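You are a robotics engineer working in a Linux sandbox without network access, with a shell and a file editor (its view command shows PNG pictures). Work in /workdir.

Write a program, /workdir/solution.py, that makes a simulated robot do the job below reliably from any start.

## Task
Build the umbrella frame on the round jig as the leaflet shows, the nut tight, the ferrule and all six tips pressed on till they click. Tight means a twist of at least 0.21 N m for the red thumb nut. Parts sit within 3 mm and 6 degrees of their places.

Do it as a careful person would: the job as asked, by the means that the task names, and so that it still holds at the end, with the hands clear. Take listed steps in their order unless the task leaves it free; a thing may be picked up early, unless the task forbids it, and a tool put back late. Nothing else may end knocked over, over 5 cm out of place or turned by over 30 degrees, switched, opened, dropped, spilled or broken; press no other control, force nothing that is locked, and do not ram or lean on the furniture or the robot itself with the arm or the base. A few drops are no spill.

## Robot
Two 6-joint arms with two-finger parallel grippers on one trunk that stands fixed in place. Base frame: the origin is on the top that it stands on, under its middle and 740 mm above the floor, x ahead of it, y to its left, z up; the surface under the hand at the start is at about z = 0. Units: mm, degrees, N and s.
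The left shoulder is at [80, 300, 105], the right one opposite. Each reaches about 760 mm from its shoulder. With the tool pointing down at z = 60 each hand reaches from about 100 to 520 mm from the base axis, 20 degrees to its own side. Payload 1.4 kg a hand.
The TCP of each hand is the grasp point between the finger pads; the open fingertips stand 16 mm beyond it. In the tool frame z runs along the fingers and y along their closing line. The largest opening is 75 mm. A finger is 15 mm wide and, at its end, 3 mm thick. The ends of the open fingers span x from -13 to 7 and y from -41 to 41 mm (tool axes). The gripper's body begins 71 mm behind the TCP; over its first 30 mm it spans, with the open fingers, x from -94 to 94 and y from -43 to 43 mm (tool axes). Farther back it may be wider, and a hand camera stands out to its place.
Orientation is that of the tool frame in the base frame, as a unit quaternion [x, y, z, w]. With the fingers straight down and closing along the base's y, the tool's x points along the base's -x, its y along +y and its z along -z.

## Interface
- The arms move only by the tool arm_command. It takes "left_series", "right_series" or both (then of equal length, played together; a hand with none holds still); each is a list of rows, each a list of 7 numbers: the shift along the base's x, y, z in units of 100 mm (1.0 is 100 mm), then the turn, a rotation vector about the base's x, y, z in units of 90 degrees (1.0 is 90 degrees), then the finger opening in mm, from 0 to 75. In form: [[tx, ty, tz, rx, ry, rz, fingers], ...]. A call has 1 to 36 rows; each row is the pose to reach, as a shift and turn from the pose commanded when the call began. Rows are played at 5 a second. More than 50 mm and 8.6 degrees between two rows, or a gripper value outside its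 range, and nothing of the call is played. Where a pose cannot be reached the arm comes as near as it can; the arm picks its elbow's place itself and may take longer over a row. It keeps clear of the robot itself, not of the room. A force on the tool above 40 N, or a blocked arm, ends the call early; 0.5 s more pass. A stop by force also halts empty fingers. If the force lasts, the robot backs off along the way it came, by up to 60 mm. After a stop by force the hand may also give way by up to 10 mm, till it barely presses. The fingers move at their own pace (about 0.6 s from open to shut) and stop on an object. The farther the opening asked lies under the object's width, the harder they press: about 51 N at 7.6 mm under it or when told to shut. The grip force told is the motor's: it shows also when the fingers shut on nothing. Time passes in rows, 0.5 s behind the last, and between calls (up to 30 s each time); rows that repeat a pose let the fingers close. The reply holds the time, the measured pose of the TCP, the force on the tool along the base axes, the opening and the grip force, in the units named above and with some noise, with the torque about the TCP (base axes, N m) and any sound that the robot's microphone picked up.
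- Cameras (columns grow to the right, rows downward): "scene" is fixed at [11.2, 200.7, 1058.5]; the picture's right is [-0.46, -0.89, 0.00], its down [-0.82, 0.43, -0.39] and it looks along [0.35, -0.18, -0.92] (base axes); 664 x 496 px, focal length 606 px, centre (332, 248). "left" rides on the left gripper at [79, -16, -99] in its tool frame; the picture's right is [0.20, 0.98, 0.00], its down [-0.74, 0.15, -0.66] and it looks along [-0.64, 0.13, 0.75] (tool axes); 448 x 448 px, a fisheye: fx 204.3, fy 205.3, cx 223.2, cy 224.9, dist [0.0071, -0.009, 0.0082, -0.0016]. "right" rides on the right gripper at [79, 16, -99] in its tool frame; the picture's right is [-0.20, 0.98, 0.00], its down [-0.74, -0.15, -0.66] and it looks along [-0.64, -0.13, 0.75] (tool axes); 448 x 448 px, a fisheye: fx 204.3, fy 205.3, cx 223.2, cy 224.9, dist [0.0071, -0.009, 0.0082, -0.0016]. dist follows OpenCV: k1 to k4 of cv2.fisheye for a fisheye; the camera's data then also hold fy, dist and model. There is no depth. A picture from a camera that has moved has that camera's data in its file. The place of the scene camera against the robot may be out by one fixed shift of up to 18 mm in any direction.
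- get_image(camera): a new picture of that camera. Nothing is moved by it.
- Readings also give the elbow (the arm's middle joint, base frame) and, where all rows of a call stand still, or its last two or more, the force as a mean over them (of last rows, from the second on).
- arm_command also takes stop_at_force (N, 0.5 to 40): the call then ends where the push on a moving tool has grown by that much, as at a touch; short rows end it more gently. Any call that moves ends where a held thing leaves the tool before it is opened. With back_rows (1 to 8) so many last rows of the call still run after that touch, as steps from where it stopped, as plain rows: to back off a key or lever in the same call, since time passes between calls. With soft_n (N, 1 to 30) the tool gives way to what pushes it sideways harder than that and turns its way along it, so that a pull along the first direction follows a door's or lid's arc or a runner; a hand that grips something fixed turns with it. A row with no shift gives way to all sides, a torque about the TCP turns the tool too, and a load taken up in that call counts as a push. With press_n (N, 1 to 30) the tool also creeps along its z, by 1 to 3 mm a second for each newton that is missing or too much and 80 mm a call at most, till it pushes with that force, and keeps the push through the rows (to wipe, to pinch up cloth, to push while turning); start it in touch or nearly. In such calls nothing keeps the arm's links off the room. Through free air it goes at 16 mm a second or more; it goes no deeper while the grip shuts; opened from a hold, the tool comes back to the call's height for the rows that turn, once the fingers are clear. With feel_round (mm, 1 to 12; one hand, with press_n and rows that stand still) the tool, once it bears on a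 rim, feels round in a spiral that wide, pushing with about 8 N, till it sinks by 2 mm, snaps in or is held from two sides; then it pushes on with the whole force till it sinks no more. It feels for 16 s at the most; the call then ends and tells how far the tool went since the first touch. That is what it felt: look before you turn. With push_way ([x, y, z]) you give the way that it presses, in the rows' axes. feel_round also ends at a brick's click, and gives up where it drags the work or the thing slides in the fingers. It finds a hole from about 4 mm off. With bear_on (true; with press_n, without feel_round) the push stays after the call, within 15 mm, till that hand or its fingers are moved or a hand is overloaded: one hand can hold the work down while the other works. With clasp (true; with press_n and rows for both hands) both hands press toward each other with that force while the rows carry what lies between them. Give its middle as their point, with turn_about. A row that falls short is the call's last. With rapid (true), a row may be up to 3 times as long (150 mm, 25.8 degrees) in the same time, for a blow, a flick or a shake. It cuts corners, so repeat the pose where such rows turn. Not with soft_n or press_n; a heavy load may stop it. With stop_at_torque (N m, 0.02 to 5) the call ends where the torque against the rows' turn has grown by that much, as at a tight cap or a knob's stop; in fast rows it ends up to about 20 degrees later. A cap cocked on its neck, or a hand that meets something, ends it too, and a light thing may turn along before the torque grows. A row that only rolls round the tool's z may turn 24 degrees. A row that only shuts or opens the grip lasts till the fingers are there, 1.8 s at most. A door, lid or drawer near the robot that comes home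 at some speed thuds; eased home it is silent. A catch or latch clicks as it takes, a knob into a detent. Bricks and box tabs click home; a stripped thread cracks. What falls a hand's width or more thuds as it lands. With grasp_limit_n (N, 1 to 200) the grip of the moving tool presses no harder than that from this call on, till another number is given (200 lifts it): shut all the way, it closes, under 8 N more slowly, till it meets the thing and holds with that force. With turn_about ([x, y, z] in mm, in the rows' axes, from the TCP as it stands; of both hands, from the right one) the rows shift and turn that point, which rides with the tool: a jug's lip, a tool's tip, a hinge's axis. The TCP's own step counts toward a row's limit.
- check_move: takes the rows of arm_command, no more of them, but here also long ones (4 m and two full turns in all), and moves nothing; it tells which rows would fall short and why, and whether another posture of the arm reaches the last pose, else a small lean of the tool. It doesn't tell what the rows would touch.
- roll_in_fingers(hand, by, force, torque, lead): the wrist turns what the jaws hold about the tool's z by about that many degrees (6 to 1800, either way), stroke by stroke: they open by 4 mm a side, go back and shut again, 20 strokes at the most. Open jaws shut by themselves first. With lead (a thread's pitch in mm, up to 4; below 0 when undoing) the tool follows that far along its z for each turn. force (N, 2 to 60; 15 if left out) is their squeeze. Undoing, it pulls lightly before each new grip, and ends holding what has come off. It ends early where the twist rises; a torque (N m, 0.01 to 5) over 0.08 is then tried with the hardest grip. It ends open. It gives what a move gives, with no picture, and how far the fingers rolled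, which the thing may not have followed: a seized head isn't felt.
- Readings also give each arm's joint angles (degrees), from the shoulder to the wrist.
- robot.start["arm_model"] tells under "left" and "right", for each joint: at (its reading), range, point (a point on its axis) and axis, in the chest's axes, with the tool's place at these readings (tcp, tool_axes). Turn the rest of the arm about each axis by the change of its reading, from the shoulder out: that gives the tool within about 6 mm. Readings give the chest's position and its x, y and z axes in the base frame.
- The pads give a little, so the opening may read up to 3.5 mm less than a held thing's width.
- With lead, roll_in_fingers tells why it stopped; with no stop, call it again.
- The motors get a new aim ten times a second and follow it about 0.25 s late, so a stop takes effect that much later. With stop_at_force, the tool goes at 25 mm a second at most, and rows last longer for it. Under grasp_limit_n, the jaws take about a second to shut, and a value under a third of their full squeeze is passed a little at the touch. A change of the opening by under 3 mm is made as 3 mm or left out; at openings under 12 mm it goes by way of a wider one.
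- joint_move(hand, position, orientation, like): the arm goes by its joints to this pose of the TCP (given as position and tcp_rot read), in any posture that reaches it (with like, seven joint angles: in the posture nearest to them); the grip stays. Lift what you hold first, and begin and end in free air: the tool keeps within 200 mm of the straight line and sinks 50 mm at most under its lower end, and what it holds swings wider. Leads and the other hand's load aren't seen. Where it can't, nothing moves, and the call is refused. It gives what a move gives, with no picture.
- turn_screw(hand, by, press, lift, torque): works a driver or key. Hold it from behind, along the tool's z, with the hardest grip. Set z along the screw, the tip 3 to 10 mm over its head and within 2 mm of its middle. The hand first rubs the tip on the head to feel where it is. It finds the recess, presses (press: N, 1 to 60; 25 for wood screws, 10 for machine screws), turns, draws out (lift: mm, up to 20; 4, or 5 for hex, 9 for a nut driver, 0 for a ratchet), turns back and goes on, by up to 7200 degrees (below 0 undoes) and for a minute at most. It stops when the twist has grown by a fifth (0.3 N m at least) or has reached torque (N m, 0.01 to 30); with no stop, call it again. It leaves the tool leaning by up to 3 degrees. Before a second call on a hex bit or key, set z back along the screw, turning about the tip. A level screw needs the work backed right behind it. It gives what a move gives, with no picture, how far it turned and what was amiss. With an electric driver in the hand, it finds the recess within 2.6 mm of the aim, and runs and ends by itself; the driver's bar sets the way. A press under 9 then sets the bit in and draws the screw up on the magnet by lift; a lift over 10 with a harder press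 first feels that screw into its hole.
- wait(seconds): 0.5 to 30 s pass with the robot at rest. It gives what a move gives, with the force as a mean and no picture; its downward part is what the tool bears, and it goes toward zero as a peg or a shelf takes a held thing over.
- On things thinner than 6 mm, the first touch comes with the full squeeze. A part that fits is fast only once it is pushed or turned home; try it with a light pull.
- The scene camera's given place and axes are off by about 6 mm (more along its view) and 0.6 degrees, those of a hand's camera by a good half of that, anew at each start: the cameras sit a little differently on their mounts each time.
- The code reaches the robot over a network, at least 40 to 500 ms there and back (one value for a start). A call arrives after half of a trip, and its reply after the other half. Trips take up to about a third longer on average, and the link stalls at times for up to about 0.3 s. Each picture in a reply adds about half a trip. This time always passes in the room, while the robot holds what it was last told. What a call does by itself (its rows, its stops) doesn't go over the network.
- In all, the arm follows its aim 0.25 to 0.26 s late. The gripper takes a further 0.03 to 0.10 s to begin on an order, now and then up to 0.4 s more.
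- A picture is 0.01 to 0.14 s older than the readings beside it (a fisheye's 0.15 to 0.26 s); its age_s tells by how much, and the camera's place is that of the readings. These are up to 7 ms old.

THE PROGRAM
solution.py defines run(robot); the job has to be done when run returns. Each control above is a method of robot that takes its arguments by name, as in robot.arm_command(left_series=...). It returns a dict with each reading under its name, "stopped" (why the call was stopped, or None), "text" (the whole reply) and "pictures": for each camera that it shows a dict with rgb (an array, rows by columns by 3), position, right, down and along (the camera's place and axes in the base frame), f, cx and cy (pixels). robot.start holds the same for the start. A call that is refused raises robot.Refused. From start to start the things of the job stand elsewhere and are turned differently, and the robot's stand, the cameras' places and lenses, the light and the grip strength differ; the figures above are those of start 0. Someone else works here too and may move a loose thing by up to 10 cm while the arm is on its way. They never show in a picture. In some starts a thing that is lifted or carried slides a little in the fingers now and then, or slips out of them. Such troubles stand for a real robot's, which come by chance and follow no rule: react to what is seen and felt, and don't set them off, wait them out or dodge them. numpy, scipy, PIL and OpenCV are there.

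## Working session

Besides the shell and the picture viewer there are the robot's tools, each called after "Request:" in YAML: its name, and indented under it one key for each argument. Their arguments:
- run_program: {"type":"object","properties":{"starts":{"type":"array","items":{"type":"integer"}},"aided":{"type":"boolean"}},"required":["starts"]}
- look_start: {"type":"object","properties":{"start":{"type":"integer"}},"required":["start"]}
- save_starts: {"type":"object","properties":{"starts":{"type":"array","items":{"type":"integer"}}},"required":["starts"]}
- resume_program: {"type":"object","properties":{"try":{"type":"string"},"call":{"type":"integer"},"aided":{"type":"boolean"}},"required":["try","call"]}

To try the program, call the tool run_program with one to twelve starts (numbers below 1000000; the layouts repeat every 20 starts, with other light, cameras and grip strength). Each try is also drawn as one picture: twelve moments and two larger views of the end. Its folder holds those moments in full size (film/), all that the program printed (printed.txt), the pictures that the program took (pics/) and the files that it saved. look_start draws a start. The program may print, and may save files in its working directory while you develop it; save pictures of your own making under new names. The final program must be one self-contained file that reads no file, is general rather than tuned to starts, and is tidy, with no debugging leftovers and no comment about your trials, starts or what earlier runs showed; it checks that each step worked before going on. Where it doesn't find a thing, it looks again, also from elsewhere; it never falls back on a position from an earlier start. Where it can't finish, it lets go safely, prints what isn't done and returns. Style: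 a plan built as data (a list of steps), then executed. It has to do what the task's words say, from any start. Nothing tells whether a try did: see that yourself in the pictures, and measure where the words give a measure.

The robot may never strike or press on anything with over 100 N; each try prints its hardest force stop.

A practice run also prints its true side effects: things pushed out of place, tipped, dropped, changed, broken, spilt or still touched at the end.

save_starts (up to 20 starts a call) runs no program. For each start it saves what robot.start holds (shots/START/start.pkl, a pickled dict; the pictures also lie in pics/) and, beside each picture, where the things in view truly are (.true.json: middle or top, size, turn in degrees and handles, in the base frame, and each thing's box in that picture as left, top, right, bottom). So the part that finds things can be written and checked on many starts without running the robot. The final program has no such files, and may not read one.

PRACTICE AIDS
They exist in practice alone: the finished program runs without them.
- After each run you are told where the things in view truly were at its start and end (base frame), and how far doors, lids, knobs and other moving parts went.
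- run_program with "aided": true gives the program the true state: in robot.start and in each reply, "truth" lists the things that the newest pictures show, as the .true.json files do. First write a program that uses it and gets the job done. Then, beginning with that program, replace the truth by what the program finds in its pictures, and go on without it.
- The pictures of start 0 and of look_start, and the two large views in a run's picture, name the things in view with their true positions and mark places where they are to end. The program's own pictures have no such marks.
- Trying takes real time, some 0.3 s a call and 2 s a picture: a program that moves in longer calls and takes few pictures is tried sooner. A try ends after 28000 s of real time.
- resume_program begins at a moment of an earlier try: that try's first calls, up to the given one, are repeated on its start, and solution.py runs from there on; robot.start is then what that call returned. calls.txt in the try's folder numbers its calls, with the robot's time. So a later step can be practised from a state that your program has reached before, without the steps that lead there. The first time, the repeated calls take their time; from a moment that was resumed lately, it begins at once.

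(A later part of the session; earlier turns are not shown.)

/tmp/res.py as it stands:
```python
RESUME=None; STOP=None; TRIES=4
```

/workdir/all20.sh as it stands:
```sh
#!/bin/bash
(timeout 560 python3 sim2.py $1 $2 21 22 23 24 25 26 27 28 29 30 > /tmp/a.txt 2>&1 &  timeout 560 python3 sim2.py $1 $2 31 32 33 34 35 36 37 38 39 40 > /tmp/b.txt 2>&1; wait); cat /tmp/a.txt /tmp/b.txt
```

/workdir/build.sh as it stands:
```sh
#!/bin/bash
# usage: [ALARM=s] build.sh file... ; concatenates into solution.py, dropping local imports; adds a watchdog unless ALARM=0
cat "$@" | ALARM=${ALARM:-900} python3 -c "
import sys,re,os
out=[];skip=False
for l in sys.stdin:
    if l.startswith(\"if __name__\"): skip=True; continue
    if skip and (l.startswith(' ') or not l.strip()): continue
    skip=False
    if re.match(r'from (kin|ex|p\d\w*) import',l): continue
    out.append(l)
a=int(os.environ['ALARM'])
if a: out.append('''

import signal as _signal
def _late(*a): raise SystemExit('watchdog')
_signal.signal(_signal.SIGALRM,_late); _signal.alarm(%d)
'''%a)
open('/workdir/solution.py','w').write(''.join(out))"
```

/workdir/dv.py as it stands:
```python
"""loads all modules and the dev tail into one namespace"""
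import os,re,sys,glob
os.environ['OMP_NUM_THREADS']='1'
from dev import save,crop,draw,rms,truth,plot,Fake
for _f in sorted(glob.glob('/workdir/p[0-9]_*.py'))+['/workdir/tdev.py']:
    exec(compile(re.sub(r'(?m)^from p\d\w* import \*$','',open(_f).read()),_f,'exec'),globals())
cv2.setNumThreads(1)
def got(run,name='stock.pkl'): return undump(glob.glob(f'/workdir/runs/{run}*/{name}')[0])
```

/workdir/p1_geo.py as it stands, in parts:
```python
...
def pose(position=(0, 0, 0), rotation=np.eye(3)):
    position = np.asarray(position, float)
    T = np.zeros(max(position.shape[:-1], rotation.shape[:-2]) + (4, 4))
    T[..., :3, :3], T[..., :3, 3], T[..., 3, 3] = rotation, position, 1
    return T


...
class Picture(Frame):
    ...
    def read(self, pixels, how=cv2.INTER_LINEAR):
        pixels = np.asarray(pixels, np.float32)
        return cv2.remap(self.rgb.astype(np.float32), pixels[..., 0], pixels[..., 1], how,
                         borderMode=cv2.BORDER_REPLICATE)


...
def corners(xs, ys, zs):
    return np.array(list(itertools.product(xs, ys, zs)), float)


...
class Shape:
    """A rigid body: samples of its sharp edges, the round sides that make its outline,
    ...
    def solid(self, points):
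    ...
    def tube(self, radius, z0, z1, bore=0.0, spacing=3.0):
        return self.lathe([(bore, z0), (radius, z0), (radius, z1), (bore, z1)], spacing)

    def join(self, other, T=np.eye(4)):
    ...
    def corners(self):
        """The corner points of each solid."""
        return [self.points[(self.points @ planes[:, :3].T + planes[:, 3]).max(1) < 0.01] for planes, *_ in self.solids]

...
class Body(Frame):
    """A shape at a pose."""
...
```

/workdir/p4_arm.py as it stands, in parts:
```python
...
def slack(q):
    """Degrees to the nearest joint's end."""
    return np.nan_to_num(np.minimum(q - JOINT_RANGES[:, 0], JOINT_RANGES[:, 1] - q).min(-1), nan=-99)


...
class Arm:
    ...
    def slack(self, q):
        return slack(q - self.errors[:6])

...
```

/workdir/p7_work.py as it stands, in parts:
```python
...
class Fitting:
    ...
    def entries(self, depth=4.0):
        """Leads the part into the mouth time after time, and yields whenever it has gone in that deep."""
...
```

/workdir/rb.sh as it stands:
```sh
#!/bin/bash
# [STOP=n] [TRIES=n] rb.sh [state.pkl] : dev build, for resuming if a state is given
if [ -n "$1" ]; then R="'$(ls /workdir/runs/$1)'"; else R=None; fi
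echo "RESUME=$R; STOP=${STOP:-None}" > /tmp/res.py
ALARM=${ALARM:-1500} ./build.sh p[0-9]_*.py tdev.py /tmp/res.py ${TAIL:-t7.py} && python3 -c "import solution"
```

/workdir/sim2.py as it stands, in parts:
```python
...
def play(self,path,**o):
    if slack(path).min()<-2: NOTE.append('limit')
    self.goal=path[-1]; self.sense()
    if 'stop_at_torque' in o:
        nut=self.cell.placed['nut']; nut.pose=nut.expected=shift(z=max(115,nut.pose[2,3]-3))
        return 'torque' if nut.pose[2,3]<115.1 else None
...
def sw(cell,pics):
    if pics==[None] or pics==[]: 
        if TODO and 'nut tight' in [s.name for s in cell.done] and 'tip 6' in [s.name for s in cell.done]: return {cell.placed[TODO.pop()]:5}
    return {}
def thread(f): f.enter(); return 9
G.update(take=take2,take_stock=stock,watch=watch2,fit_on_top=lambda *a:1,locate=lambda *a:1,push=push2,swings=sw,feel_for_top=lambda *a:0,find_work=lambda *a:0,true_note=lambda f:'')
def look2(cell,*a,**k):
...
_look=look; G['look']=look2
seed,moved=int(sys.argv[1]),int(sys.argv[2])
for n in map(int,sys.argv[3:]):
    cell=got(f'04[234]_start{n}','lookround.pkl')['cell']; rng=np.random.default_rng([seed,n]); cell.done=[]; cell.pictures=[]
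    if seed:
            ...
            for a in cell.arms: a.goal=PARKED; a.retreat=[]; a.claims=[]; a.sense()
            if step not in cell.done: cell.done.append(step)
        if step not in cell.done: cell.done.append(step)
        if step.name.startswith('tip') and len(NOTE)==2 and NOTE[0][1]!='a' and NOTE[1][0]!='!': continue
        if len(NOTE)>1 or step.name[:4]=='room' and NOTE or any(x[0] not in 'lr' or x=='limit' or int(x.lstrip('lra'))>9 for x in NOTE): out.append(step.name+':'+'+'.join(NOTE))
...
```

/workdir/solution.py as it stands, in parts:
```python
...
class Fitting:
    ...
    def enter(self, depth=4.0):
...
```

```bash
cd /workdir; cat p4_arm.py
```

```text
from p3_models import *


# ---------------------------------------------------------------- the arms' geometry

JOINT_RANGES = np.array([[-148, 173], [-88, 118], [20, 175], [-88, 88], [2, 178], [-118, 118]], float)
PARKED = np.array([-15, -15, 85, 80, 90, 0.0])
DETOUR = np.array([0.45, 1.4, 1.5, 1.4, 0.8, 0.9])
STIFFNESS = np.array([80, 80, 80, 10, 10, 10]) * 1000 * np.radians(1)  # N mm per degree
UPPER_ARM, FOREARM = 264.0, np.hypot(245, 60)
TOOL_IN_WRIST = shift(-44, 0, -166.3) @ spin(Y, 180)


def links(side, q):
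    """The frames of the six joints and of the tool; side is 1 for the right arm, -1 for the left."""
    q = np.moveaxis(q, -1, 0)
    steps = [shift(60, -300 * side, 105) @ spin(Z, side * q[0]), shift(20) @ spin(Y, q[1]),
             shift(z=UPPER_ARM) @ spin(Y, q[2] - 90), shift(245, 0, 60) @ spin(Y, q[3] - 90),
             shift(z=-74) @ spin(X, side * (90 - q[4])), spin(Z, -side * q[5]), TOOL_IN_WRIST]
    return list(itertools.accumulate(steps, np.matmul))


def forward(side, q):
    return links(side, q)[-1]


def backward(side, T):
    """Joint angles for tool poses; NaN out of reach."""
    wrist = T @ inverse(TOOL_IN_WRIST)
    d = wrist[..., :3, 3] - [60, -300 * side, 105]
    azimuth = heading(d)
    M = spin(Z, -azimuth) @ wrist
    lean = np.degrees(np.arcsin(np.clip(-M[..., 1, 2], -1, 1)))
    pitch = np.arctan2(M[..., 0, 2], M[..., 2, 2])
    roll = heading((spin(X, -lean) @ spin(Y, -np.degrees(pitch)) @ M)[..., 0])
    out, up = length(d[..., :2]) - 20 + 74 * np.sin(pitch), d[..., 2] + 74 * np.cos(pitch)
    span = np.hypot(out, up)
    with np.errstate(invalid="ignore"):
        upper = np.arctan2(out, up) - np.arccos((UPPER_ARM ** 2 + span ** 2 - FOREARM ** 2) / (2 * UPPER_ARM * span))
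    fore = np.arctan2(60, 245) - np.arctan2(up - UPPER_ARM * np.cos(upper), out - UPPER_ARM * np.sin(upper))
    return np.stack([side * azimuth, np.degrees(upper), wrap(np.degrees(fore - upper) + 90),
                     wrap(np.degrees(pitch - fore) + 90), 90 - side * lean, -side * roll], -1)


def slack(q):
    """Degrees to the nearest joint's end."""
    return np.nan_to_num(np.minimum(q - JOINT_RANGES[:, 0], JOINT_RANGES[:, 1] - q).min(-1), nan=-99)


def error_terms(side, q):
    """What the true joint angles differ from their readings by: offsets, sag and play under the hand's weight."""
    frames = links(side, q)
    weight = frames[-1] @ [-40, 0, -95, 1]
    lever = np.stack([(np.cross((weight - frame[..., 3])[..., :3], -Z) * (frame[..., :3, :3] @ axis)).sum(-1)
                      for frame, axis in zip(frames, (Z, Y, Y, Y, -side * X, -side * Z))], -1)[..., None]
    one = np.broadcast_to(np.eye(6), q.shape + (6,))
    return np.concatenate([one, (one * lever / 200)[..., 1:5], (one * np.tanh(lever / 5))[..., 3:]], -1)


ERROR_GUESS = np.array([0, 0, 0, 0, 0, 0, 0.2, 0.3, 0.4, 0.4, 0.2, 0.2, 0.2])
ERROR_SPREAD = np.array([1, 1, 1.5, 2.5, 2.5, 2.5, 0.3, 0.3, 0.4, 0.4, 0.15, 0.15, 0.15])
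TRUNK_GUESS, TRUNK_SPREAD = np.array([0, -0.9]), np.array([0.4, 0.7])


def trunk_pose(tilts):
    """The trunk's lean about the chest."""
    return shift(z=105) @ spin(X, tilts[0]) @ spin(Y, tilts[1]) @ shift(z=-105)


LIMBS = {1: Shape().rod((0, 0, 0), (0, 0, 300), 46), 2: Shape().rod((-30, 0, 50), (280, 0, 50), 42),
         6: Shape().rod((-44, 0, -85), (-44, 0, -200), 36)}


def pose_spread(mm, degrees):
    return np.repeat([mm, degrees], 3).astype(float)


# ---------------------------------------------------------------- one arm

class Arm:
    """One arm. Poses and joint angles are the true ones, as far as the calibration tells them."""

    def __init__(self, cell, name):
        self.cell, self.name, self.side = cell, name, 1 if name == "right" else -1
        self.errors = ERROR_GUESS.copy()
        self.mount = self.seen_mount = inverse(self.read_pose()) @ camera_pose(cell.readings["pictures"][name])
        self.opening, self.load = 75.0, None
        self.hand, self.onward, self.claims = None, np.ones(6), []
        self.retreat, self.carry, self.shunned = [], None, []
        self.lens = Picture(cell.readings["pictures"][name], np.eye(4))
        self.restart()
        self.sense()

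    def links(self, q):
        return [self.cell.trunk @ T for T in links(self.side, q)]

    def forward(self, q):
        return self.cell.trunk @ forward(self.side, q)

    def backward(self, T):
        return backward(self.side, inverse(self.cell.trunk) @ T)

    def slack(self, q):
        return slack(q - self.errors[:6])

    def reading(self, key):
        return self.cell.readings[f"{self.name}_{key}"]

    def strain(self, q, point, force):
        """How far past q the soft joints have to be aimed for the hand to exert that force at that point."""
        held = inverse(self.forward(q)) @ np.append(point, 1)
        levers = (self.forward(q[..., None, :] + 0.01 * np.eye(6)) @ held[..., None, :, None])[..., :3, 0] - point
        return levers @ force / np.radians(0.01) / STIFFNESS

    def strength(self, q, point, way):
        """The greatest push along the way that the arm can give in these postures."""
        forces = np.arange(2, 37.0, 2)
        strain = forces[:, None] * self.strain(q, point, way)[..., None, :]
        lag = self.forward(q[..., None, :] + strain) - self.forward(q[..., None, :])
        fine = (abs(strain).max(-1) < 13.5) & (length(lag[..., :3, 3]) < 95) & (self.slack(q[..., None, :] + strain) > 2)
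        return 2.0 * np.cumprod(fine, -1).sum(-1)

    def read_pose(self):
        return pose(self.reading("position"), Rotation.from_quat(self.reading("tcp_rot")).as_matrix())

    def read_joints(self):
        q = backward(self.side, self.read_pose())
        return q if slack(q) > 0 else np.delete(self.reading("joint angles"), 2)

    def true_joints(self, q):
        return q + error_terms(self.side, q) @ self.errors

    def motor_joints(self, q):
        """The readings at which the joints truly have these angles."""
        guess = q
        for _ in range(8):
            guess = guess + 0.8 * (q - self.true_joints(guess))
        return guess

    def joints(self):
        return self.true_joints(self.read_joints())

    @property
    def width(self):
        return float(np.clip(self.reading("grip_width"), 0, 75))

    @property
    def shoulder(self):
        return np.array([60, -300 * self.side, 105.0])

    def restart(self):
        """Takes the pose that the arm has as the one that it aims at."""
        self.commanded, self.goal = self.read_pose(), self.joints()

    def sense(self):
        """Renews the hand's frame from the readings."""
        self.hand = Body(hand_shape(round(self.width)), self.forward(self.joints()))
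        if self.load:
            self.load.parent = self.hand

    def aim(self):
        return self.forward(self.goal)

    def play(self, path, **options):
        """Plays joint rows. Returns why the arm did not go all the way, or None."""
        for first in range(0, len(path), 36):
            q = path[first:first + 36]
            poses = forward(self.side, self.motor_joints(q))
            rows = np.c_[(poses - self.commanded)[:, :3, 3] / 100, turn_vector(poses @ inverse(self.commanded)) / 90,
                         np.full(len(q), self.opening)]
            reply = self.cell.call("arm_command", **{f"{self.name}_series": rows.tolist()}, **options)
            self.sense()
            short = next((str(v) for k, v in reply.items() if k.startswith(self.name) and "out of reach" in k), None)
            if reply["stopped"]:
                self.restart()
                return reply["stopped"]
            if short:
                self.note_shortfall(short, [self.commanded, *poses])
                return short
            self.commanded, self.goal = poses[-1], q[-1]
        return None

    def note_shortfall(self, report, poses):
        """Works out from the robot's report at which pose between two rows the arm is now aimed."""
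        told = re.search(r"row (\d+):.*short by ([\d.]+) mm", report)
        row, lack = (int(told[1]), float(told[2])) if told else (1, np.inf)
        before, wanted = poses[row - 1:row + 1]
        self.commanded = blend(before, wanted, [max(0, 1 - lack / (length((wanted - before)[:3, 3]) + 0.01))])[0]
        self.goal = self.true_joints(backward(self.side, self.commanded))
        if not told or np.isnan(self.goal).any():
            self.restart()

    def rows_through(self, stations, mm=35.0, degrees=7.5, start=None):
        """Rows along straight lines in joint space from the present goal, each row short enough."""
        rows, q = [], self.goal if start is None else start
        for station in stations:
            fine = q + (station - q) * np.linspace(0, 1, 41)[:, None]
            T = self.forward(fine)
            steps = motion(inverse(T[:-1]) @ T[1:])
            cost = np.r_[0, np.cumsum(np.maximum.reduce([length(steps[:, :3]) / mm, length(steps[:, 3:]) / degrees,
                                                         abs(np.diff(fine, axis=0)).max(1) / 10]) + 1e-9)]
            shares = np.interp(np.linspace(0, cost[-1], int(cost[-1]) + 2)[1:], cost, np.linspace(0, 1, 41))
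            rows.append(q + (station - q) * shares[:, None])
            q = station
        return np.concatenate(rows)

    def rows_along(self, poses, mm=15.0, degrees=7.5, partly=False):
        """Rows along straight lines of the tool from the present goal; if `partly`, as far as the arm reaches."""
        rows, T = [], self.aim()
        for target in poses:
            step = motion(inverse(T) @ target)
            count = int(max(length(step[:3]) / mm, length(step[3:]) / degrees)) + 1
            rows.append(self.backward(blend(T, target, np.arange(1, count + 1) / count)))
            T = target
        rows = np.concatenate(rows)
        in_reach = np.minimum.accumulate(self.slack(rows)) > -1
        if not in_reach[0 if partly else -1]:
            raise Setback(f"the {self.name} arm cannot reach along its way")
        return rows[in_reach]

    def move(self, rows):
        """A move through free air."""
        trouble = self.play(np.r_[rows, rows[-1:]])
        if trouble:
            raise Setback(f"the {self.name} arm was stopped: {trouble}")

    def glide(self, *poses, mm=15.0):
        self.move(self.rows_along(poses, mm))

    def approach(self, T, way):
        """Comes to a pose in free air from the side that `way` points to. Each joint arrives turning as
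        it will go on to, so friction holds it back by the same angle each time, and that lag is allowed for."""
        line = self.backward(pose(np.linspace(9, 0, 5)[:, None] * way) @ T)
        q = line[-1]
        if self.slack(line).min() < 0:
            raise Setback(f"the {self.name} arm cannot reach along its way")
        advance = (T - self.forward(q + np.eye(6)))[:, :3, 3] @ way
        self.onward = np.sign(q - line[2] + 0.04 * advance + 0.12 * self.onward)
        first = np.where(self.onward * (q - line[0]) < DETOUR, q - self.onward * DETOUR, line[0])
        self.move(np.r_[self.rows_along([self.forward(first)]), [first], line[1:]])
        self.restart()

    def settle(self, T, way, within):
        """Approaches a pose till the hand is that near to it, across the way."""
        for _ in range(4):
            self.approach(T, way)
            miss = (self.hand.pose - T)[:3, 3]
            if length(miss - 0.7 * (miss @ way) * way) < within:
                return

    def withdraw(self):
        """Goes back into free air by the poses noted on the way in."""
        poses, self.retreat = self.retreat, []
        if poses:
            self.move(self.rows_along(poses, 10, partly=True))

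    def holds(self, kind):
        return self.width > max(kind.width - 4.5, 2)

    def travel(self, q):
        """Goes to these joint angles by a clear way."""
        self.move(self.rows_through(self.cell.route(self, q)))

    def grip(self, opening, **options):
        self.opening = float(np.clip(opening, 0, 75))
        self.play(np.repeat([self.goal], 3, 0), **options)

    def picture(self):
        data = self.cell.call("get_image", camera=self.name)["pictures"][self.name]
        self.sense()
        picture = Picture(data, self.mount, self.hand)
        picture.arm, picture.joints, picture.tints = self, self.read_joints(), None
        other = self.cell.other(self)
        picture.robot = [self.hand, other.hand, self.cell.stand, *self.limbs(), *other.limbs()]
        return picture

    def limbs(self):
        frames = self.links(self.joints())
        return [Body(shape, frames[k]) for k, shape in LIMBS.items()]

    def balls(self, frames, opening, load):
        """Centres and radii of balls that fill the hand, what it holds and the arm."""
        hand = hand_balls(self.side, round(opening))
        hand = hand if load is None else np.r_[hand, load]
        parts = [(frames[6], hand), (frames[4], np.array([(0, 0, 0, 36), (40, 0, 0, 36), (0, 0, 74, 40.0)])),
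                 (frames[2], np.array([(x, 0, 50, 42.0) for x in range(0, 240, 45)])),
                 (frames[1], np.array([(0, 0, z, 46.0) for z in range(60, 300, 50)]))]
        return (np.concatenate([place(T, balls[:, :3]) for T, balls in parts], 1),
                np.concatenate([balls[:, 3] for _, balls in parts]), len(hand))

    def load_balls(self):
        return place_balls(self.load.pose, self.load.kind.balls) if self.load else None

    def room(self, postures=None):
        """Balls that fill the room that the arm takes up now and in the postures that it claims."""
        q = np.array(postures or [self.goal, *self.claims])
        centres, radii, _ = self.balls(self.links(q), self.opening, None if postures else self.load_balls())
        keep = coarse(radii)
        return np.c_[centres[:, keep].reshape(-1, 3), np.tile(radii[keep], len(q))]


# ---------------------------------------------------------------- the robot among its things

class Cell:
    """The robot and what is known of the things around it."""

    ROOMY = 20.0

    def __init__(self, robot):
        self.robot, self.readings = robot, robot.start
        self.sounds, self.trunk = [], trunk_pose(TRUNK_GUESS)
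        self.left, self.right = self.arms = Arm(self, "left"), Arm(self, "right")
        stand = Shape().tube(56, 0, 60).tube(50, 60, 115).rod((0, 0, 110), (-250, 0, 700), 30)
        reserve = Shape()
        for arm in self.arms:
            foot = pose(arm.shoulder * [1, 1, 0])
            stand.join(Shape().solid(corners((-55, 55), (-115, 115), (0, 7))).tube(50, 0, 140), foot)
            reserve.join(Shape().solid(corners((-40, 40), (-115, 115), (0, 55))).tube(68, 0, 170), foot)
        self.stand, self.reserve = Body(stand, np.eye(4)), Body(reserve, np.eye(4))
        self.bodies, self.pictures, self.unseen, self.jig, self.focus = [], [], [], None, None
        self.placed, self.done = {}, set()

    def call(self, control, **arguments):
        try:
            reply = getattr(self.robot, control)(**arguments)
        except self.robot.Refused as refusal:
            raise Setback(f"{control} was refused: {refusal}") from refusal
        if "left_position" in reply:
            self.readings = reply
        self.sounds += [str(reply["heard"])] if reply.get("heard") else []
        return reply

    def other(self, arm):
        return self.left if arm is self.right else self.right

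    def loose(self, kind):
        return [body for body in self.bodies if isinstance(body, Part) and body.kind is kind and not body.parent]

    def gaps(self, arm, q, opening, load=None, bodies=None):
        """For each row of joint angles, the least gaps to anything else: that of the fingertips with their
        `load` (balls in the tool frame), and that of the rest of the arm. With `bodies`, it is for a later
        scene: those bodies, and the other arm parked."""
        frames = arm.links(q)
        centres, radii, in_hand = arm.balls(frames, opening, load)
        gaps = centres[..., 2] - radii
        points, sizes = centres.reshape(-1, 3), np.tile(radii, len(q))
        low, high = points.min(0) - 70, points.max(0) + 70
        for body in [self.stand, self.reserve, *self.unseen, *(self.bodies if bodies is None else bodies)]:
            T = body.world()
            box = place(T, corners(*zip(*body.shape.bounds)))
            if (box.max(0) > low).all() and (box.min(0) < high).all():
                near = np.flatnonzero(points[:, 2] - sizes < box[:, 2].max() + self.ROOMY)
                near = near[abs(points[near, 0] - box[:, 0].mean()) - sizes[near] < np.ptp(box[:, 0]) / 2 + self.ROOMY]
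                if body in (self.stand, self.reserve):
                    near = near[near % len(radii) < len(radii) - 5]
                gap = body.shape.distance(place(inverse(T), points[near]), sizes[near], self.ROOMY)
                gaps.flat[near] = np.minimum(gaps.flat[near], gap)
        big = np.flatnonzero(radii > 12.5)
        others = self.other(arm).room() if bodies is None else self.other(arm).room([PARKED])
        others = others[(abs(others[:, :3] - (low + high) / 2) < (high - low) / 2 + 70).all(1)]
        own = coarse(radii)
        to_other = length(centres[:, own, None] - others[:, :3]) - radii[own, None] - others[:, 3] - 25
        hand = big[big < in_hand]
        to_self = length(centres[:, hand, None] - centres[:, None, -11:-1]) - radii[hand, None] - radii[-11:-1]
        to_self[:, :3, 3:6] = self.ROOMY
        rest = np.minimum.reduce([gaps[:, radii > 7.5].min(1), to_other.min((1, 2), initial=99), to_self.min((1, 2))])
        return np.minimum([gaps[:, radii <= 7.5].min(1), rest], self.ROOMY)

    def clearance(self, arm, q, opening, load=None):
        return self.gaps(arm, q, opening, load).min(0)

    def route(self, arm, goal):
        """Joint stations of a clear way to the goal."""
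        start, load = arm.goal, arm.load_balls()
        ends = np.array([start, goal])
        end_gaps, end_points = self.clearance(arm, ends, arm.opening, load), arm.forward(ends)[:, :3, 3]

        def clear(way, gap):
            q = arm.rows_through(way[1:], 12, 4, way[0])
            near_ends = end_gaps + gap / 120 * length(arm.forward(q)[:, None, :3, 3] - end_points) - 1.5
            return (arm.slack(q).min() >= min(3, arm.slack(ends).min())
                    and (self.clearance(arm, q, arm.opening, load) >= np.minimum(near_ends.min(1), gap)).all())

        lifts = np.array([(0, -a, -b, 0, 0, 0) for a, b in [(0, 0), (10, 0), (20, 0), (35, 0), (10, 20), (25, -15), (50, -10)]])
        ways = sorted(([start, start + a, goal + b, goal] for a in lifts for b in lifts),
                      key=lambda way: length(np.diff(way, axis=0)).sum())
        way = (next((way for way in ways if clear(way, 17)), None)
               or grow_way(start, goal, lambda *leg: clear(leg, 14)) or grow_way(start, goal, lambda *leg: clear(leg, 6)))
        if not way:
            raise Setback(f"no clear way for the {arm.name} arm")
        return [q for before, q in zip(way, way[1:]) if abs(q - before).max() > 1e-6] or [goal]


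def grow_way(start, goal, clear):
    """Grows trees of clear legs from both ends till they meet. Returns the stations, or None."""
    random, trees = np.random.default_rng(0), ([[start]], [[goal]])
    for k in range(700):
        mine, other = trees[k % 2], trees[1 - k % 2]
        target = start + (goal - start) * random.uniform(size=6) + random.normal([0, -15, 0, 0, 0, 0], 30)
        branch = min(mine, key=lambda branch: length(branch[-1] - target))
        q = branch[-1] + unit(target - branch[-1]) * random.uniform(5, 35)
        if clear(branch[-1], q):
            mine.append([*branch, q])
            rest = min(other, key=lambda branch: length(branch[-1] - q))
            if clear(q, rest[-1]):
                stations = (mine[-1] + rest[::-1])[::1 - 2 * (k % 2)]
                way = stations[:1]
                for here, after in zip(stations[1:], stations[2:]):
                    way += [] if clear(way[-1], after) else [here]
                return way + [goal]
    return None


def coarse(radii):
    return np.flatnonzero((radii > 12.5) | (np.arange(len(radii)) % 7 == 0))


def place_balls(T, balls):
    return np.c_[place(T, balls[:, :3]), balls[:, 3]]
```

```bash
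cd /workdir; python3 - <<'E'
s=open('sim2.py').read()
s=s.replace("""        if TODO and 'nut tight' in [s.name for s in cell.done] and 'tip 6' in [s.name for s in cell.done]: return""","""        if TODO and 'tip 6' in cell.done: return""")
s=s.replace("def thread(f): f.enter(); return 9","def thread(f): next(f.entries()); return 9")
s=s.replace("true_note=lambda f:'')","true_note=lambda f:'',shows_in_place=lambda *a:True)")
s=s.replace("cell.done=[]; cell.pictures=[]","cell.done=set(); cell.pictures=[]\n    for a in cell.arms: a.shunned=[]\n    cell.reserve=Body(reserve(cell),np.eye(4))")
s=s.replace("            if step not in cell.done: cell.done.append(step)\n        if step not in cell.done: cell.done.append(step)\n","        cell.done.add(step.name)\n")
s=s.replace("seed,moved=int","""def reserve(cell):
    r=Shape()
    for arm in cell.arms: r.join(Shape().solid(corners((-40, 40), (-115, 115), (0, 55))).tube(68, 0, 170), pose(arm.shoulder*[1,1,0]))
    return r
seed,moved=int""")
s=s.replace("    if slack(path).min()<-2","    if self.slack(path).min()<-2")
open('sim2.py','w').write(s)
E
timeout 200 python3 sim2.py 0 0 21 2>&1 | tail -20
```

```text
21 51s room for the ribs:r9 | rib 3:r8+l2 | rib 6:r9+l2
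```

```bash
cd /workdir; ./all20.sh 0 0
```

```text
21 54s room for the ribs:r9 | rib 3:r8+l2 | rib 6:r9+l2
22 50s room for the ribs:la15+l8 | rib 4:r8+r2
23 44s room for the ribs:ra15+r13+l10 | rib 4:r9+r2 | rib 6:r8+r2
24 43s room for the ribs:ra14 | rib 6:r10+l2
25 46s room for the ribs:r9 | rib 2:r9+l2
26 45s washer:l10+r2 | ferrule:l8+l1
27 43s room for the ribs:l10 | tip 2:l10
28 45s room for the ribs:la16 | rib 3:r8+l2 | rib 4:r8+r2
29 45s 
30 62s room for the ribs:r11 | rib 6:r9+r3 | ferrule:r11+l1
31 43s 
32 47s rib 1:r9+r2 | rib 2:r10+l3 | rib 6:r9+l2 | tip 2:l10
33 45s room for the ribs:l8
34 49s room for the ribs:r10+l10+r13
35 42s 
36 32s 
37 46s room for the ribs:l8
38 44s rib 3:r8+l1 | rib 6:r10+l2
39 44s 
40 52s room for the ribs:r10+l9
```

```bash
cd /workdir; ALARM=5400 ./rb.sh; wc solution.py
```

```text
  2342  13318 112844 solution.py
```

Request:
run_program:
  starts: [51,52,53,54,55,56,57,58,59,60]

```text
start 51: the program ran to its end; ended at 1598 s after 880 calls; force stops 0; side effects: none; picture: runs/048_start51/film.png
truly, at the start (base frame, mm): umbrella shaft middle [361.0, 350.0, 81.0], turned -85.0 degrees; black runner middle [463.0, -9.0, 16.0], turned -24.0 degrees; cream spacer middle [386.0, 51.0, 10.0], turned 24.0 degrees; white crown middle [462.0, 110.0, 8.0], turned -2.0 degrees; black rib middle [283.0, -338.0, 20.0], turned 85.0 degrees; black rib middle [321.0, -344.0, 20.0], turned 85.0 degrees; black rib middle [359.0, -351.0, 20.0], turned 85.0 degrees; black rib middle [397.0, -348.0, 20.0], turned 85.0 degrees; black rib middle [434.0, -354.0, 20.0], turned 85.0 degrees; black rib middle [472.0, -361.0, 20.0], turned 85.0 degrees; blue washer middle [286.0, 203.0, 4.0], turned -28.0 degrees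; yellow tip middle [366.0, 305.0, 16.0], turned -85.0 degrees; yellow tip middle [369.0, 272.0, 16.0], turned -85.0 degrees; yellow tip middle [372.0, 239.0, 16.0], turned -85.0 degrees; yellow tip middle [374.0, 206.0, 16.0], turned -85.0 degrees; yellow tip middle [377.0, 173.0, 16.0], turned -85.0 degrees
truly, at the end (base frame, mm): black runner middle [360.0, -100.0, 62.0], turned 3.0 degrees; cream spacer middle [359.0, -100.0, 88.0], turned 52.0 degrees; white crown middle [360.0, -99.0, 106.0], turned -31.0 degrees; black rib middle [431.0, -59.0, 109.0], turned -85.0 degrees; black rib middle [289.0, -57.0, 109.0], turned 155.0 degrees; black rib middle [288.0, -140.0, 109.0], turned -157.0 degrees; black rib middle [361.0, -17.0, 109.0], turned 54.0 degrees; black rib middle [360.0, -181.0, 109.0], turned 68.0 degrees; black rib middle [430.0, -141.0, 109.0], turned 169.0 degrees; black cover middle [359.0, -99.0, 118.0], turned 153.0 degrees; blue washer middle [359.0, -99.0, 126.0], turned -63.0 degrees; yellow tip middle [489.0, -27.0, 109.0], turned -61.0 degrees; yellow tip middle [231.0, -174.0, 109.0], turned 120.0 degrees; yellow tip middle [361.0, -248.0, 109.0], turned -180.0 degrees; yellow tip middle [487.0, -175.0, 109.0], turned -122.0 degrees; red thumb nut middle [359.0, -99.0, 136.0], turned -65.0 degrees
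crown: the right arm was stopped: row 1 (row 1: the arm would meet the other arm; short by 6.0 mm and 1.0 degrees)
The umbrella frame is built.
real 1845 cpu 131

start 52: the program ran to its end; ended at 1806 s after 908 calls; force stops 0; side effects: none; picture: runs/048_start52/film.png
truly, at the start (base frame, mm): umbrella shaft middle [405.0, 315.0, 81.0], turned -97.0 degrees; black runner middle [204.0, -19.0, 16.0], turned -97.0 degrees; cream spacer middle [224.0, 180.0, 10.0], turned 168.0 degrees; white crown middle [458.0, 454.0, 8.0], turned 104.0 degrees; black rib middle [212.0, -204.0, 20.0], turned 75.0 degrees; black rib middle [248.0, -216.0, 20.0], turned 75.0 degrees; black rib middle [284.0, -229.0, 20.0], turned 75.0 degrees; black rib middle [322.0, -233.0, 20.0], turned 75.0 degrees; black rib middle [358.0, -245.0, 20.0], turned 75.0 degrees; black rib middle [394.0, -258.0, 20.0], turned 75.0 degrees; black cover middle [590.0, 237.0, 4.0], turned 71.0 degrees; blue washer middle [305.0, 200.0, 4.0], turned -131.0 degrees; yellow tip middle [401.0, 270.0, 16.0], turned -97.0 degrees; yellow tip middle [397.0, 238.0, 16.0], turned -97.0 degrees; yellow tip middle [393.0, 205.0, 16.0], turned -97.0 degrees; yellow tip middle [389.0, 172.0, 16.0], turned -97.0 degrees
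truly, at the end (base frame, mm): black runner middle [360.0, -50.0, 62.0], turned -127.0 degrees; cream spacer middle [361.0, -50.0, 88.0], turned -178.0 degrees; white crown middle [360.0, -50.0, 106.0], turned 29.0 degrees; black rib middle [431.0, -8.0, 109.0], turned 38.0 degrees; black rib middle [360.0, 32.0, 109.0], turned 103.0 degrees; black rib middle [288.0, -89.0, 109.0], turned -160.0 degrees; black rib middle [360.0, -132.0, 109.0], turned -107.0 degrees; black rib middle [431.0, -91.0, 109.0], turned -42.0 degrees; black rib middle [289.0, -9.0, 109.0], turned 164.0 degrees; black cover middle [360.0, -50.0, 118.0], turned 25.0 degrees; blue washer middle [360.0, -50.0, 126.0], turned 8.0 degrees; yellow tip middle [489.0, 25.0, 109.0], turned -60.0 degrees; yellow tip middle [360.0, 99.0, 109.0], turned 0.0 degrees; yellow tip middle [231.0, 24.0, 109.0], turned 60.0 degrees; yellow tip middle [230.0, -121.0, 109.0], turned 119.0 degrees; yellow tip middle [361.0, -198.0, 109.0], turned -179.0 degrees
The umbrella frame is built.
real 1837 cpu 125

start 53: the program ran to its end; ended at 1753 s after 867 calls; force stops 0; side effects: none; picture: runs/048_start53/film.png
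truly, at the start (base frame, mm): umbrella shaft middle [478.0, 363.0, 81.0], turned -95.0 degrees; black runner middle [429.0, 66.0, 16.0], turned -73.0 degrees; cream spacer middle [253.0, 117.0, 10.0], turned -75.0 degrees; white crown middle [630.0, 206.0, 8.0], turned 85.0 degrees; black rib middle [291.0, -249.0, 20.0], turned 92.0 degrees; black rib middle [329.0, -251.0, 20.0], turned 92.0 degrees; black rib middle [367.0, -252.0, 20.0], turned 92.0 degrees; black rib middle [405.0, -245.0, 20.0], turned 92.0 degrees; black rib middle [443.0, -247.0, 20.0], turned 92.0 degrees; black rib middle [481.0, -249.0, 20.0], turned 92.0 degrees; black cover middle [317.0, 195.0, 4.0], turned 76.0 degrees; blue washer middle [375.0, 407.0, 4.0], turned 83.0 degrees; yellow tip middle [476.0, 318.0, 16.0], turned -94.0 degrees; yellow tip middle [474.0, 285.0, 16.0], turned -94.0 degrees; yellow tip middle [472.0, 252.0, 16.0], turned -94.0 degrees; yellow tip middle [469.0, 219.0, 16.0], turned -94.0 degrees
truly, at the end (base frame, mm): black runner middle [360.0, -50.0, 62.0], turned -57.0 degrees; white crown middle [360.0, -50.0, 106.0], turned 30.0 degrees; black rib middle [288.0, -10.0, 109.0], turned 152.0 degrees; black rib middle [360.0, 33.0, 109.0], turned 79.0 degrees; black rib middle [362.0, -132.0, 109.0], turned -62.0 degrees; black rib middle [430.0, -91.0, 109.0], turned 153.0 degrees; black rib middle [288.0, -91.0, 109.0], turned -153.0 degrees; black rib middle [430.0, -9.0, 109.0], turned 50.0 degrees; black cover middle [360.0, -50.0, 118.0], turned 61.0 degrees; blue washer middle [360.0, -50.0, 126.0], turned 23.0 degrees; yellow tip middle [231.0, -125.0, 109.0], turned 120.0 degrees; yellow tip middle [360.0, 99.0, 109.0], turned 0.0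 degrees; yellow tip middle [488.0, 24.0, 109.0], turned -60.0 degrees; yellow tip middle [230.0, 23.0, 109.0], turned 62.0 degrees; yellow tip middle [364.0, -198.0, 109.0], turned -178.0 degrees; yellow tip middle [488.0, -124.0, 109.0], turned -120.0 degrees
The umbrella frame is built.
real 1885 cpu 122

start 54: the program ran to its end; ended at 1675 s after 927 calls; force stops 0; side effects: none; picture: runs/048_start54/film.png
truly, at the start (base frame, mm): umbrella shaft middle [454.0, 277.0, 81.0], turned -89.0 degrees; black runner middle [112.0, 146.0, 16.0], turned -175.0 degrees; cream spacer middle [348.0, 256.0, 10.0], turned 91.0 degrees; white crown middle [338.0, 178.0, 8.0], turned -172.0 degrees; black rib middle [225.0, -385.0, 20.0], turned 113.0 degrees; black rib middle [261.0, -373.0, 20.0], turned 113.0 degrees; black rib middle [297.0, -360.0, 20.0], turned 113.0 degrees; black rib middle [330.0, -340.0, 20.0], turned 113.0 degrees; black rib middle [366.0, -328.0, 20.0], turned 113.0 degrees; black rib middle [402.0, -315.0, 20.0], turned 113.0 degrees; black cover middle [468.0, 403.0, 4.0], turned 21.0 degrees; blue washer middle [197.0, -94.0, 4.0], turned 81.0 degrees; yellow tip middle [456.0, 232.0, 16.0], turned -89.0 degrees; yellow tip middle [457.0, 199.0, 16.0], turned -89.0 degrees; yellow tip middle [457.0, 166.0, 16.0], turned -89.0 degrees; yellow tip middle [458.0, 133.0, 16.0], turned -89.0 degrees
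truly, at the end (base frame, mm): black runner middle [360.0, -50.0, 62.0], turned 111.0 degrees; cream spacer middle [360.0, -50.0, 88.0], turned 52.0 degrees; white crown middle [360.0, -50.0, 106.0], turned 150.0 degrees; black rib middle [430.0, -8.0, 109.0], turned 38.0 degrees; black rib middle [360.0, 32.0, 109.0], turned 81.0 degrees; black rib middle [288.0, -9.0, 109.0], turned 162.0 degrees; black rib middle [360.0, -132.0, 109.0], turned -81.0 degrees; black rib middle [431.0, -91.0, 109.0], turned -16.0 degrees; black rib middle [288.0, -89.0, 109.0], turned -157.0 degrees; black cover middle [360.0, -50.0, 118.0], turned -39.0 degrees; blue washer middle [360.0, -50.0, 126.0], turned 86.0 degrees; yellow tip middle [231.0, 24.0, 109.0], turned 60.0 degrees; yellow tip middle [229.0, -121.0, 109.0], turned 119.0 degrees; yellow tip middle [361.0, -199.0, 109.0], turned -180.0 degrees; yellow tip middle [488.0, -124.0, 109.0], turned -119.0 degrees; yellow tip middle [488.0, 26.0, 109.0], turned -59.0 degrees
The umbrella frame is built.
real 1717 cpu 120

start 55: the program ran to its end; ended at 400 s after 144 calls; force stops 0; side effects: rs crown is still touched; picture: runs/048_start55/film.png
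truly, at the start (base frame, mm): umbrella shaft middle [450.0, 295.0, 81.0], turned -90.0 degrees; black runner middle [284.0, 265.0, 16.0], turned -115.0 degrees; cream spacer middle [219.0, -106.0, 10.0], turned -125.0 degrees; white crown middle [288.0, 77.0, 8.0], turned -113.0 degrees; black rib middle [210.0, -385.0, 20.0], turned 88.0 degrees; black rib middle [248.0, -389.0, 20.0], turned 88.0 degrees; black rib middle [285.0, -393.0, 20.0], turned 88.0 degrees; black rib middle [324.0, -389.0, 20.0], turned 88.0 degrees; black rib middle [362.0, -393.0, 20.0], turned 88.0 degrees; black rib middle [399.0, -397.0, 20.0], turned 88.0 degrees; black cover middle [181.0, 124.0, 4.0], turned 106.0 degrees; blue washer middle [535.0, 242.0, 4.0], turned -71.0 degrees; yellow tip middle [451.0, 250.0, 16.0], turned -90.0 degrees; yellow tip middle [451.0, 217.0, 16.0], turned -90.0 degrees; yellow tip middle [451.0, 184.0, 16.0], turned -90.0 degrees; yellow tip middle [451.0, 151.0, 16.0], turned -90.0 degrees
truly, at the end (base frame, mm): umbrella shaft middle [360.0, -100.0, 85.0], turned -150.0 degrees; black runner middle [360.0, -101.0, 62.0], turned -175.0 degrees; cream spacer middle [361.0, -100.0, 88.0], turned -127.0 degrees; white crown middle [296.0, -365.0, 258.0], turned -164.0 degrees; black rib middle [210.0, -385.0, 20.0], turned 88.0 degrees; black rib middle [248.0, -389.0, 20.0], turned 88.0 degrees; black rib middle [285.0, -393.0, 20.0], turned 88.0 degrees; black rib middle [324.0, -389.0, 20.0], turned 88.0 degrees; black rib middle [362.0, -393.0, 20.0], turned 88.0 degrees; black rib middle [399.0, -397.0, 20.0], turned 88.0 degrees; black cover middle [181.0, 124.0, 4.0], turned 106.0 degrees; blue washer middle [535.0, 242.0, 4.0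], turned -71.0 degrees; yellow tip middle [450.0, 250.0, 16.0], turned -90.0 degrees; yellow tip middle [450.0, 217.0, 16.0], turned -90.0 degrees; yellow tip middle [451.0, 184.0, 16.0], turned -90.0 degrees; yellow tip middle [451.0, 151.0, 16.0], turned -90.0 degrees
crown: the left arm was stopped: row 6 (row 6: joint 4 at its end (1 is at the shoulder); short by 11.0 mm and 2.0 degrees)
crown: no clear way for the left arm
crown: no clear way for the left arm
crown: no clear way for the left arm
crown: no clear way for the left arm
standing clear: no clear way for the left arm
standing clear: no clear way for the left arm
standing clear: no clear way for the left arm
standing clear: no clear way for the left arm
standing clear: no clear way for the left arm
Not done: crown, room for the ribs, rib 1, rib 2, rib 3, rib 4, rib 5, rib 6, cover, washer, nut, nut tight, ferrule, ferrule home, tip 1, tip 2, tip 3, tip 4, tip 5, tip 6, ribs straight
real 463 cpu 145

start 56: the program ran to its end; ended at 1565 s after 884 calls; force stops 0; side effects: none; picture: runs/048_start56/film.png
truly, at the start (base frame, mm): umbrella shaft middle [421.0, 209.0, 81.0], turned -90.0 degrees; black runner middle [316.0, 175.0, 16.0], turned -92.0 degrees; cream spacer middle [213.0, 218.0, 10.0], turned -129.0 degrees; white crown middle [125.0, -31.0, 8.0], turned 11.0 degrees; black rib middle [162.0, -438.0, 20.0], turned 89.0 degrees; black rib middle [200.0, -442.0, 20.0], turned 89.0 degrees; black rib middle [238.0, -445.0, 20.0], turned 89.0 degrees; black rib middle [276.0, -440.0, 20.0], turned 89.0 degrees; black rib middle [314.0, -443.0, 20.0], turned 89.0 degrees; black rib middle [352.0, -447.0, 20.0], turned 89.0 degrees; black cover middle [572.0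, 146.0, 4.0], turned 48.0 degrees; blue washer middle [406.0, 344.0, 4.0], turned 45.0 degrees; yellow tip middle [423.0, 164.0, 16.0], turned -90.0 degrees; yellow tip middle [423.0, 131.0, 16.0], turned -90.0 degrees; yellow tip middle [423.0, 98.0, 16.0], turned -90.0 degrees; yellow tip middle [423.0, 65.0, 16.0], turned -90.0 degrees
truly, at the end (base frame, mm): black runner middle [360.0, -150.0, 62.0], turned -135.0 degrees; cream spacer middle [361.0, -149.0, 88.0], turned -123.0 degrees; white crown middle [360.0, -150.0, 106.0], turned -91.0 degrees; black rib middle [431.0, -110.0, 109.0], turned 43.0 degrees; black rib middle [360.0, -68.0, 109.0], turned 103.0 degrees; black rib middle [289.0, -110.0, 109.0], turned 156.0 degrees; black rib middle [359.0, -232.0, 109.0], turned -104.0 degrees; black rib middle [431.0, -191.0, 109.0], turned -35.0 degrees; black rib middle [289.0, -191.0, 109.0], turned -162.0 degrees; black cover middle [361.0, -150.0, 118.0], turned 33.0 degrees; blue washer middle [361.0, -150.0, 126.0], turned -59.0 degrees; yellow tip middle [231.0, -77.0, 109.0], turned 61.0 degrees; yellow tip middle [231.0, -225.0, 109.0], turned 121.0 degrees; yellow tip middle [359.0, -299.0, 109.0], turned 180.0 degrees; yellow tip middle [489.0, -224.0, 109.0], turned -119.0 degrees; yellow tip middle [489.0, -78.0, 109.0], turned -61.0 degrees
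spacer: the spacer is not where it was seen
tip 1: the tip is not where it was seen
The umbrella frame is built.
real 1706 cpu 121

start 57: the program ran to its end; ended at 2176 s after 1205 calls; force stops 0; side effects: none; picture: runs/048_start57/film.png
truly, at the start (base frame, mm): umbrella shaft middle [453.0, 301.0, 81.0], turned -91.0 degrees; black runner middle [171.0, 285.0, 16.0], turned -97.0 degrees; cream spacer middle [373.0, 104.0, 10.0], turned 143.0 degrees; white crown middle [336.0, 212.0, 8.0], turned -157.0 degrees; black rib middle [263.0, -377.0, 20.0], turned 88.0 degrees; black rib middle [301.0, -382.0, 20.0], turned 88.0 degrees; black rib middle [338.0, -386.0, 20.0], turned 88.0 degrees; black rib middle [377.0, -382.0, 20.0], turned 88.0 degrees; black rib middle [415.0, -386.0, 20.0], turned 88.0 degrees; black rib middle [452.0, -391.0, 20.0], turned 88.0 degrees; blue washer middle [101.0, 105.0, 4.0], turned 147.0 degrees; yellow tip middle [454.0, 256.0, 16.0], turned -91.0 degrees; yellow tip middle [453.0, 223.0, 16.0], turned -91.0 degrees; yellow tip middle [453.0, 190.0, 16.0], turned -91.0 degrees; yellow tip middle [452.0, 157.0, 16.0], turned -91.0 degrees; yellow tip middle [452.0, 124.0, 16.0], turned -91.0 degrees
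truly, at the end (base frame, mm): black runner middle [361.0, -100.0, 62.0], turned 158.0 degrees; cream spacer middle [360.0, -100.0, 88.0], turned 125.0 degrees; white crown middle [360.0, -100.0, 106.0], turned 150.0 degrees; black rib middle [431.0, -59.0, 109.0], turned 17.0 degrees; black rib middle [361.0, -18.0, 109.0], turned 93.0 degrees; black rib middle [290.0, -58.0, 109.0], turned 164.0 degrees; black rib middle [288.0, -140.0, 109.0], turned -137.0 degrees; black rib middle [360.0, -182.0, 109.0], turned -110.0 degrees; black rib middle [431.0, -141.0, 109.0], turned -45.0 degrees; black cover middle [360.0, -100.0, 118.0], turned -43.0 degrees; blue washer middle [360.0, -100.0, 126.0], turned 70.0 degrees; yellow tip middle [359.0, -248.0, 109.0], turned 179.0 degrees; yellow tip middle [488.0, -175.0, 109.0], turned -117.0 degrees; yellow tip middle [489.0, -26.0, 109.0], turned -59.0 degrees; red thumb nut middle [360.0, -100.0, 136.0], turned 18.0 degrees; black ferrule middle [360.0, -100.0, 158.0], turned 125.0 degrees
runner: the right arm was stopped: row 24 (row 24: the arm would meet the other arm; short by 6.0 mm and 1.0 degrees)
tip 1: the left arm was stopped: stopped in row 8 (left hand): the arm was blocked (hand on something outside); the commanded pose is now the measured one
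tip 1: the left arm was stopped: stopped in row 7 (left hand): the arm was blocked; the commanded pose is now the measured one
tip 1: what the tip goes on is out of its place
The umbrella frame is built.
real 2755 cpu 199

start 58: the program ran to its end; ended at 1608 s after 847 calls; force stops 0; side effects: none; picture: runs/048_start58/film.png
truly, at the start (base frame, mm): umbrella shaft middle [451.0, 462.0, 81.0], turned -90.0 degrees; black runner middle [480.0, 159.0, 16.0], turned -96.0 degrees; cream spacer middle [289.0, 409.0, 10.0], turned 6.0 degrees; white crown middle [542.0, 392.0, 8.0], turned 89.0 degrees; black rib middle [317.0, -273.0, 20.0], turned 99.0 degrees; black rib middle [355.0, -269.0, 20.0], turned 99.0 degrees; black rib middle [393.0, -266.0, 20.0], turned 99.0 degrees; black rib middle [430.0, -254.0, 20.0], turned 99.0 degrees; black rib middle [468.0, -251.0, 20.0], turned 99.0 degrees; black rib middle [506.0, -247.0, 20.0], turned 99.0 degrees; black cover middle [137.0, 388.0, 4.0], turned 123.0 degrees; blue washer middle [252.0, 316.0, 4.0], turned -159.0 degrees; yellow tip middle [452.0, 417.0, 16.0], turned -90.0 degrees; yellow tip middle [452.0, 384.0, 16.0], turned -90.0 degrees; yellow tip middle [452.0, 351.0, 16.0], turned -90.0 degrees; yellow tip middle [453.0, 318.0, 16.0], turned -90.0 degrees
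truly, at the end (base frame, mm): black runner middle [360.0, 50.0, 62.0], turned -112.0 degrees; white crown middle [360.0, 50.0, 106.0], turned 29.0 degrees; black rib middle [288.0, 92.0, 109.0], turned 157.0 degrees; black rib middle [361.0, 133.0, 109.0], turned 105.0 degrees; black rib middle [431.0, 90.0, 109.0], turned 6.0 degrees; black rib middle [288.0, 10.0, 109.0], turned -147.0 degrees; black rib middle [359.0, -31.0, 109.0], turned 67.0 degrees; black rib middle [430.0, 10.0, 109.0], turned 166.0 degrees; black cover middle [360.0, 50.0, 118.0], turned -29.0 degrees; blue washer middle [360.0, 50.0, 126.0], turned 121.0 degrees; yellow tip middle [359.0, -98.0, 109.0], turned -178.0 degrees; yellow tip middle [230.0, -24.0, 109.0], turned 120.0 degrees; yellow tip middle [231.0, 125.0, 109.0], turned 60.0 degrees; yellow tip middle [489.0, 123.0, 109.0], turned -61.0 degrees; yellow tip middle [362.0, 200.0, 109.0], turned -1.0 degrees; yellow tip middle [488.0, -24.0, 109.0], turned -120.0 degrees
The umbrella frame is built.
real 1753 cpu 117

start 59: the program ran to its end; ended at 1675 s after 913 calls; force stops 0; side effects: none; picture: runs/048_start59/film.png
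truly, at the start (base frame, mm): umbrella shaft middle [465.0, 302.0, 81.0], turned -100.0 degrees; black runner middle [292.0, 207.0, 16.0], turned 19.0 degrees; cream spacer middle [210.0, 124.0, 10.0], turned -68.0 degrees; white crown middle [231.0, 335.0, 8.0], turned 16.0 degrees; black rib middle [232.0, -333.0, 20.0], turned 78.0 degrees; black rib middle [268.0, -344.0, 20.0], turned 78.0 degrees; black rib middle [305.0, -354.0, 20.0], turned 78.0 degrees; black rib middle [343.0, -356.0, 20.0], turned 78.0 degrees; black rib middle [380.0, -367.0, 20.0], turned 78.0 degrees; black rib middle [417.0, -377.0, 20.0], turned 78.0 degrees; black cover middle [210.0, -28.0, 4.0], turned -3.0 degrees; blue washer middle [306.0, 370.0, 4.0], turned -37.0 degrees; yellow tip middle [459.0, 257.0, 16.0], turned -100.0 degrees; yellow tip middle [453.0, 225.0, 16.0], turned -100.0 degrees; yellow tip middle [448.0, 192.0, 16.0], turned -100.0 degrees; yellow tip middle [442.0, 160.0, 16.0], turned -100.0 degrees
truly, at the end (base frame, mm): black runner middle [360.0, -50.0, 62.0], turned -24.0 degrees; cream spacer middle [360.0, -51.0, 88.0], turned -68.0 degrees; white crown middle [360.0, -50.0, 106.0], turned -91.0 degrees; black rib middle [289.0, -9.0, 109.0], turned 162.0 degrees; black rib middle [289.0, -91.0, 109.0], turned -161.0 degrees; black rib middle [431.0, -10.0, 109.0], turned 39.0 degrees; black rib middle [360.0, -132.0, 109.0], turned -103.0 degrees; black rib middle [360.0, 32.0, 109.0], turned 102.0 degrees; black rib middle [431.0, -92.0, 109.0], turned -40.0 degrees; black cover middle [360.0, -50.0, 118.0], turned -4.0 degrees; blue washer middle [360.0, -51.0, 126.0], turned 176.0 degrees; yellow tip middle [360.0, 99.0, 109.0], turned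 0.0 degrees; yellow tip middle [490.0, 23.0, 109.0], turned -61.0 degrees; yellow tip middle [231.0, 24.0, 109.0], turned -120.0 degrees; yellow tip middle [231.0, -125.0, 109.0], turned 120.0 degrees; yellow tip middle [360.0, -198.0, 109.0], turned -180.0 degrees
The umbrella frame is built.
real 1856 cpu 124

start 60: the program ran to its end; ended at 1559 s after 831 calls; force stops 0; side effects: none; picture: runs/048_start60/film.png
truly, at the start (base frame, mm): umbrella shaft middle [473.0, 346.0, 81.0], turned -92.0 degrees; black runner middle [571.0, 433.0, 16.0], turned -175.0 degrees; cream spacer middle [139.0, 198.0, 10.0], turned 159.0 degrees; white crown middle [288.0, 211.0, 8.0], turned -165.0 degrees; black rib middle [367.0, -299.0, 20.0], turned 109.0 degrees; black rib middle [404.0, -290.0, 20.0], turned 109.0 degrees; black rib middle [441.0, -280.0, 20.0], turned 109.0 degrees; black rib middle [475.0, -262.0, 20.0], turned 109.0 degrees; black rib middle [512.0, -253.0, 20.0], turned 109.0 degrees; black rib middle [549.0, -244.0, 20.0], turned 109.0 degrees; black cover middle [184.0, 13.0, 4.0], turned -19.0 degrees; blue washer middle [481.0, -116.0, 4.0], turned -67.0 degrees; yellow tip middle [473.0, 301.0, 16.0], turned -92.0 degrees; yellow tip middle [471.0, 268.0, 16.0], turned -92.0 degrees; yellow tip middle [470.0, 235.0, 16.0], turned -92.0 degrees; yellow tip middle [469.0, 202.0, 16.0], turned -92.0 degrees
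truly, at the end (base frame, mm): black runner middle [360.0, -50.0, 62.0], turned 110.0 degrees; cream spacer middle [360.0, -49.0, 88.0], turned 52.0 degrees; white crown middle [359.0, -49.0, 106.0], turned -151.0 degrees; black rib middle [288.0, -8.0, 109.0], turned 142.0 degrees; black rib middle [288.0, -91.0, 109.0], turned -172.0 degrees; black rib middle [430.0, -9.0, 109.0], turned -164.0 degrees; black rib middle [360.0, 33.0, 109.0], turned 80.0 degrees; black rib middle [361.0, -131.0, 109.0], turned 84.0 degrees; black rib middle [430.0, -91.0, 109.0], turned 151.0 degrees; black cover middle [359.0, -49.0, 118.0], turned -20.0 degrees; blue washer middle [359.0, -49.0, 126.0], turned 67.0 degrees; yellow tip middle [360.0, 99.0, 109.0], turned 0.0 degrees; yellow tip middle [488.0, 23.0, 109.0], turned -61.0 degrees; yellow tip middle [230.0, 25.0, 109.0], turned -121.0 degrees; yellow tip middle [230.0, -124.0, 109.0], turned 120.0 degrees; yellow tip middle [363.0, -198.0, 109.0], turned -178.0 degrees
crown: the crown is not where it was seen
The umbrella frame is built.
real 1666 cpu 125
```

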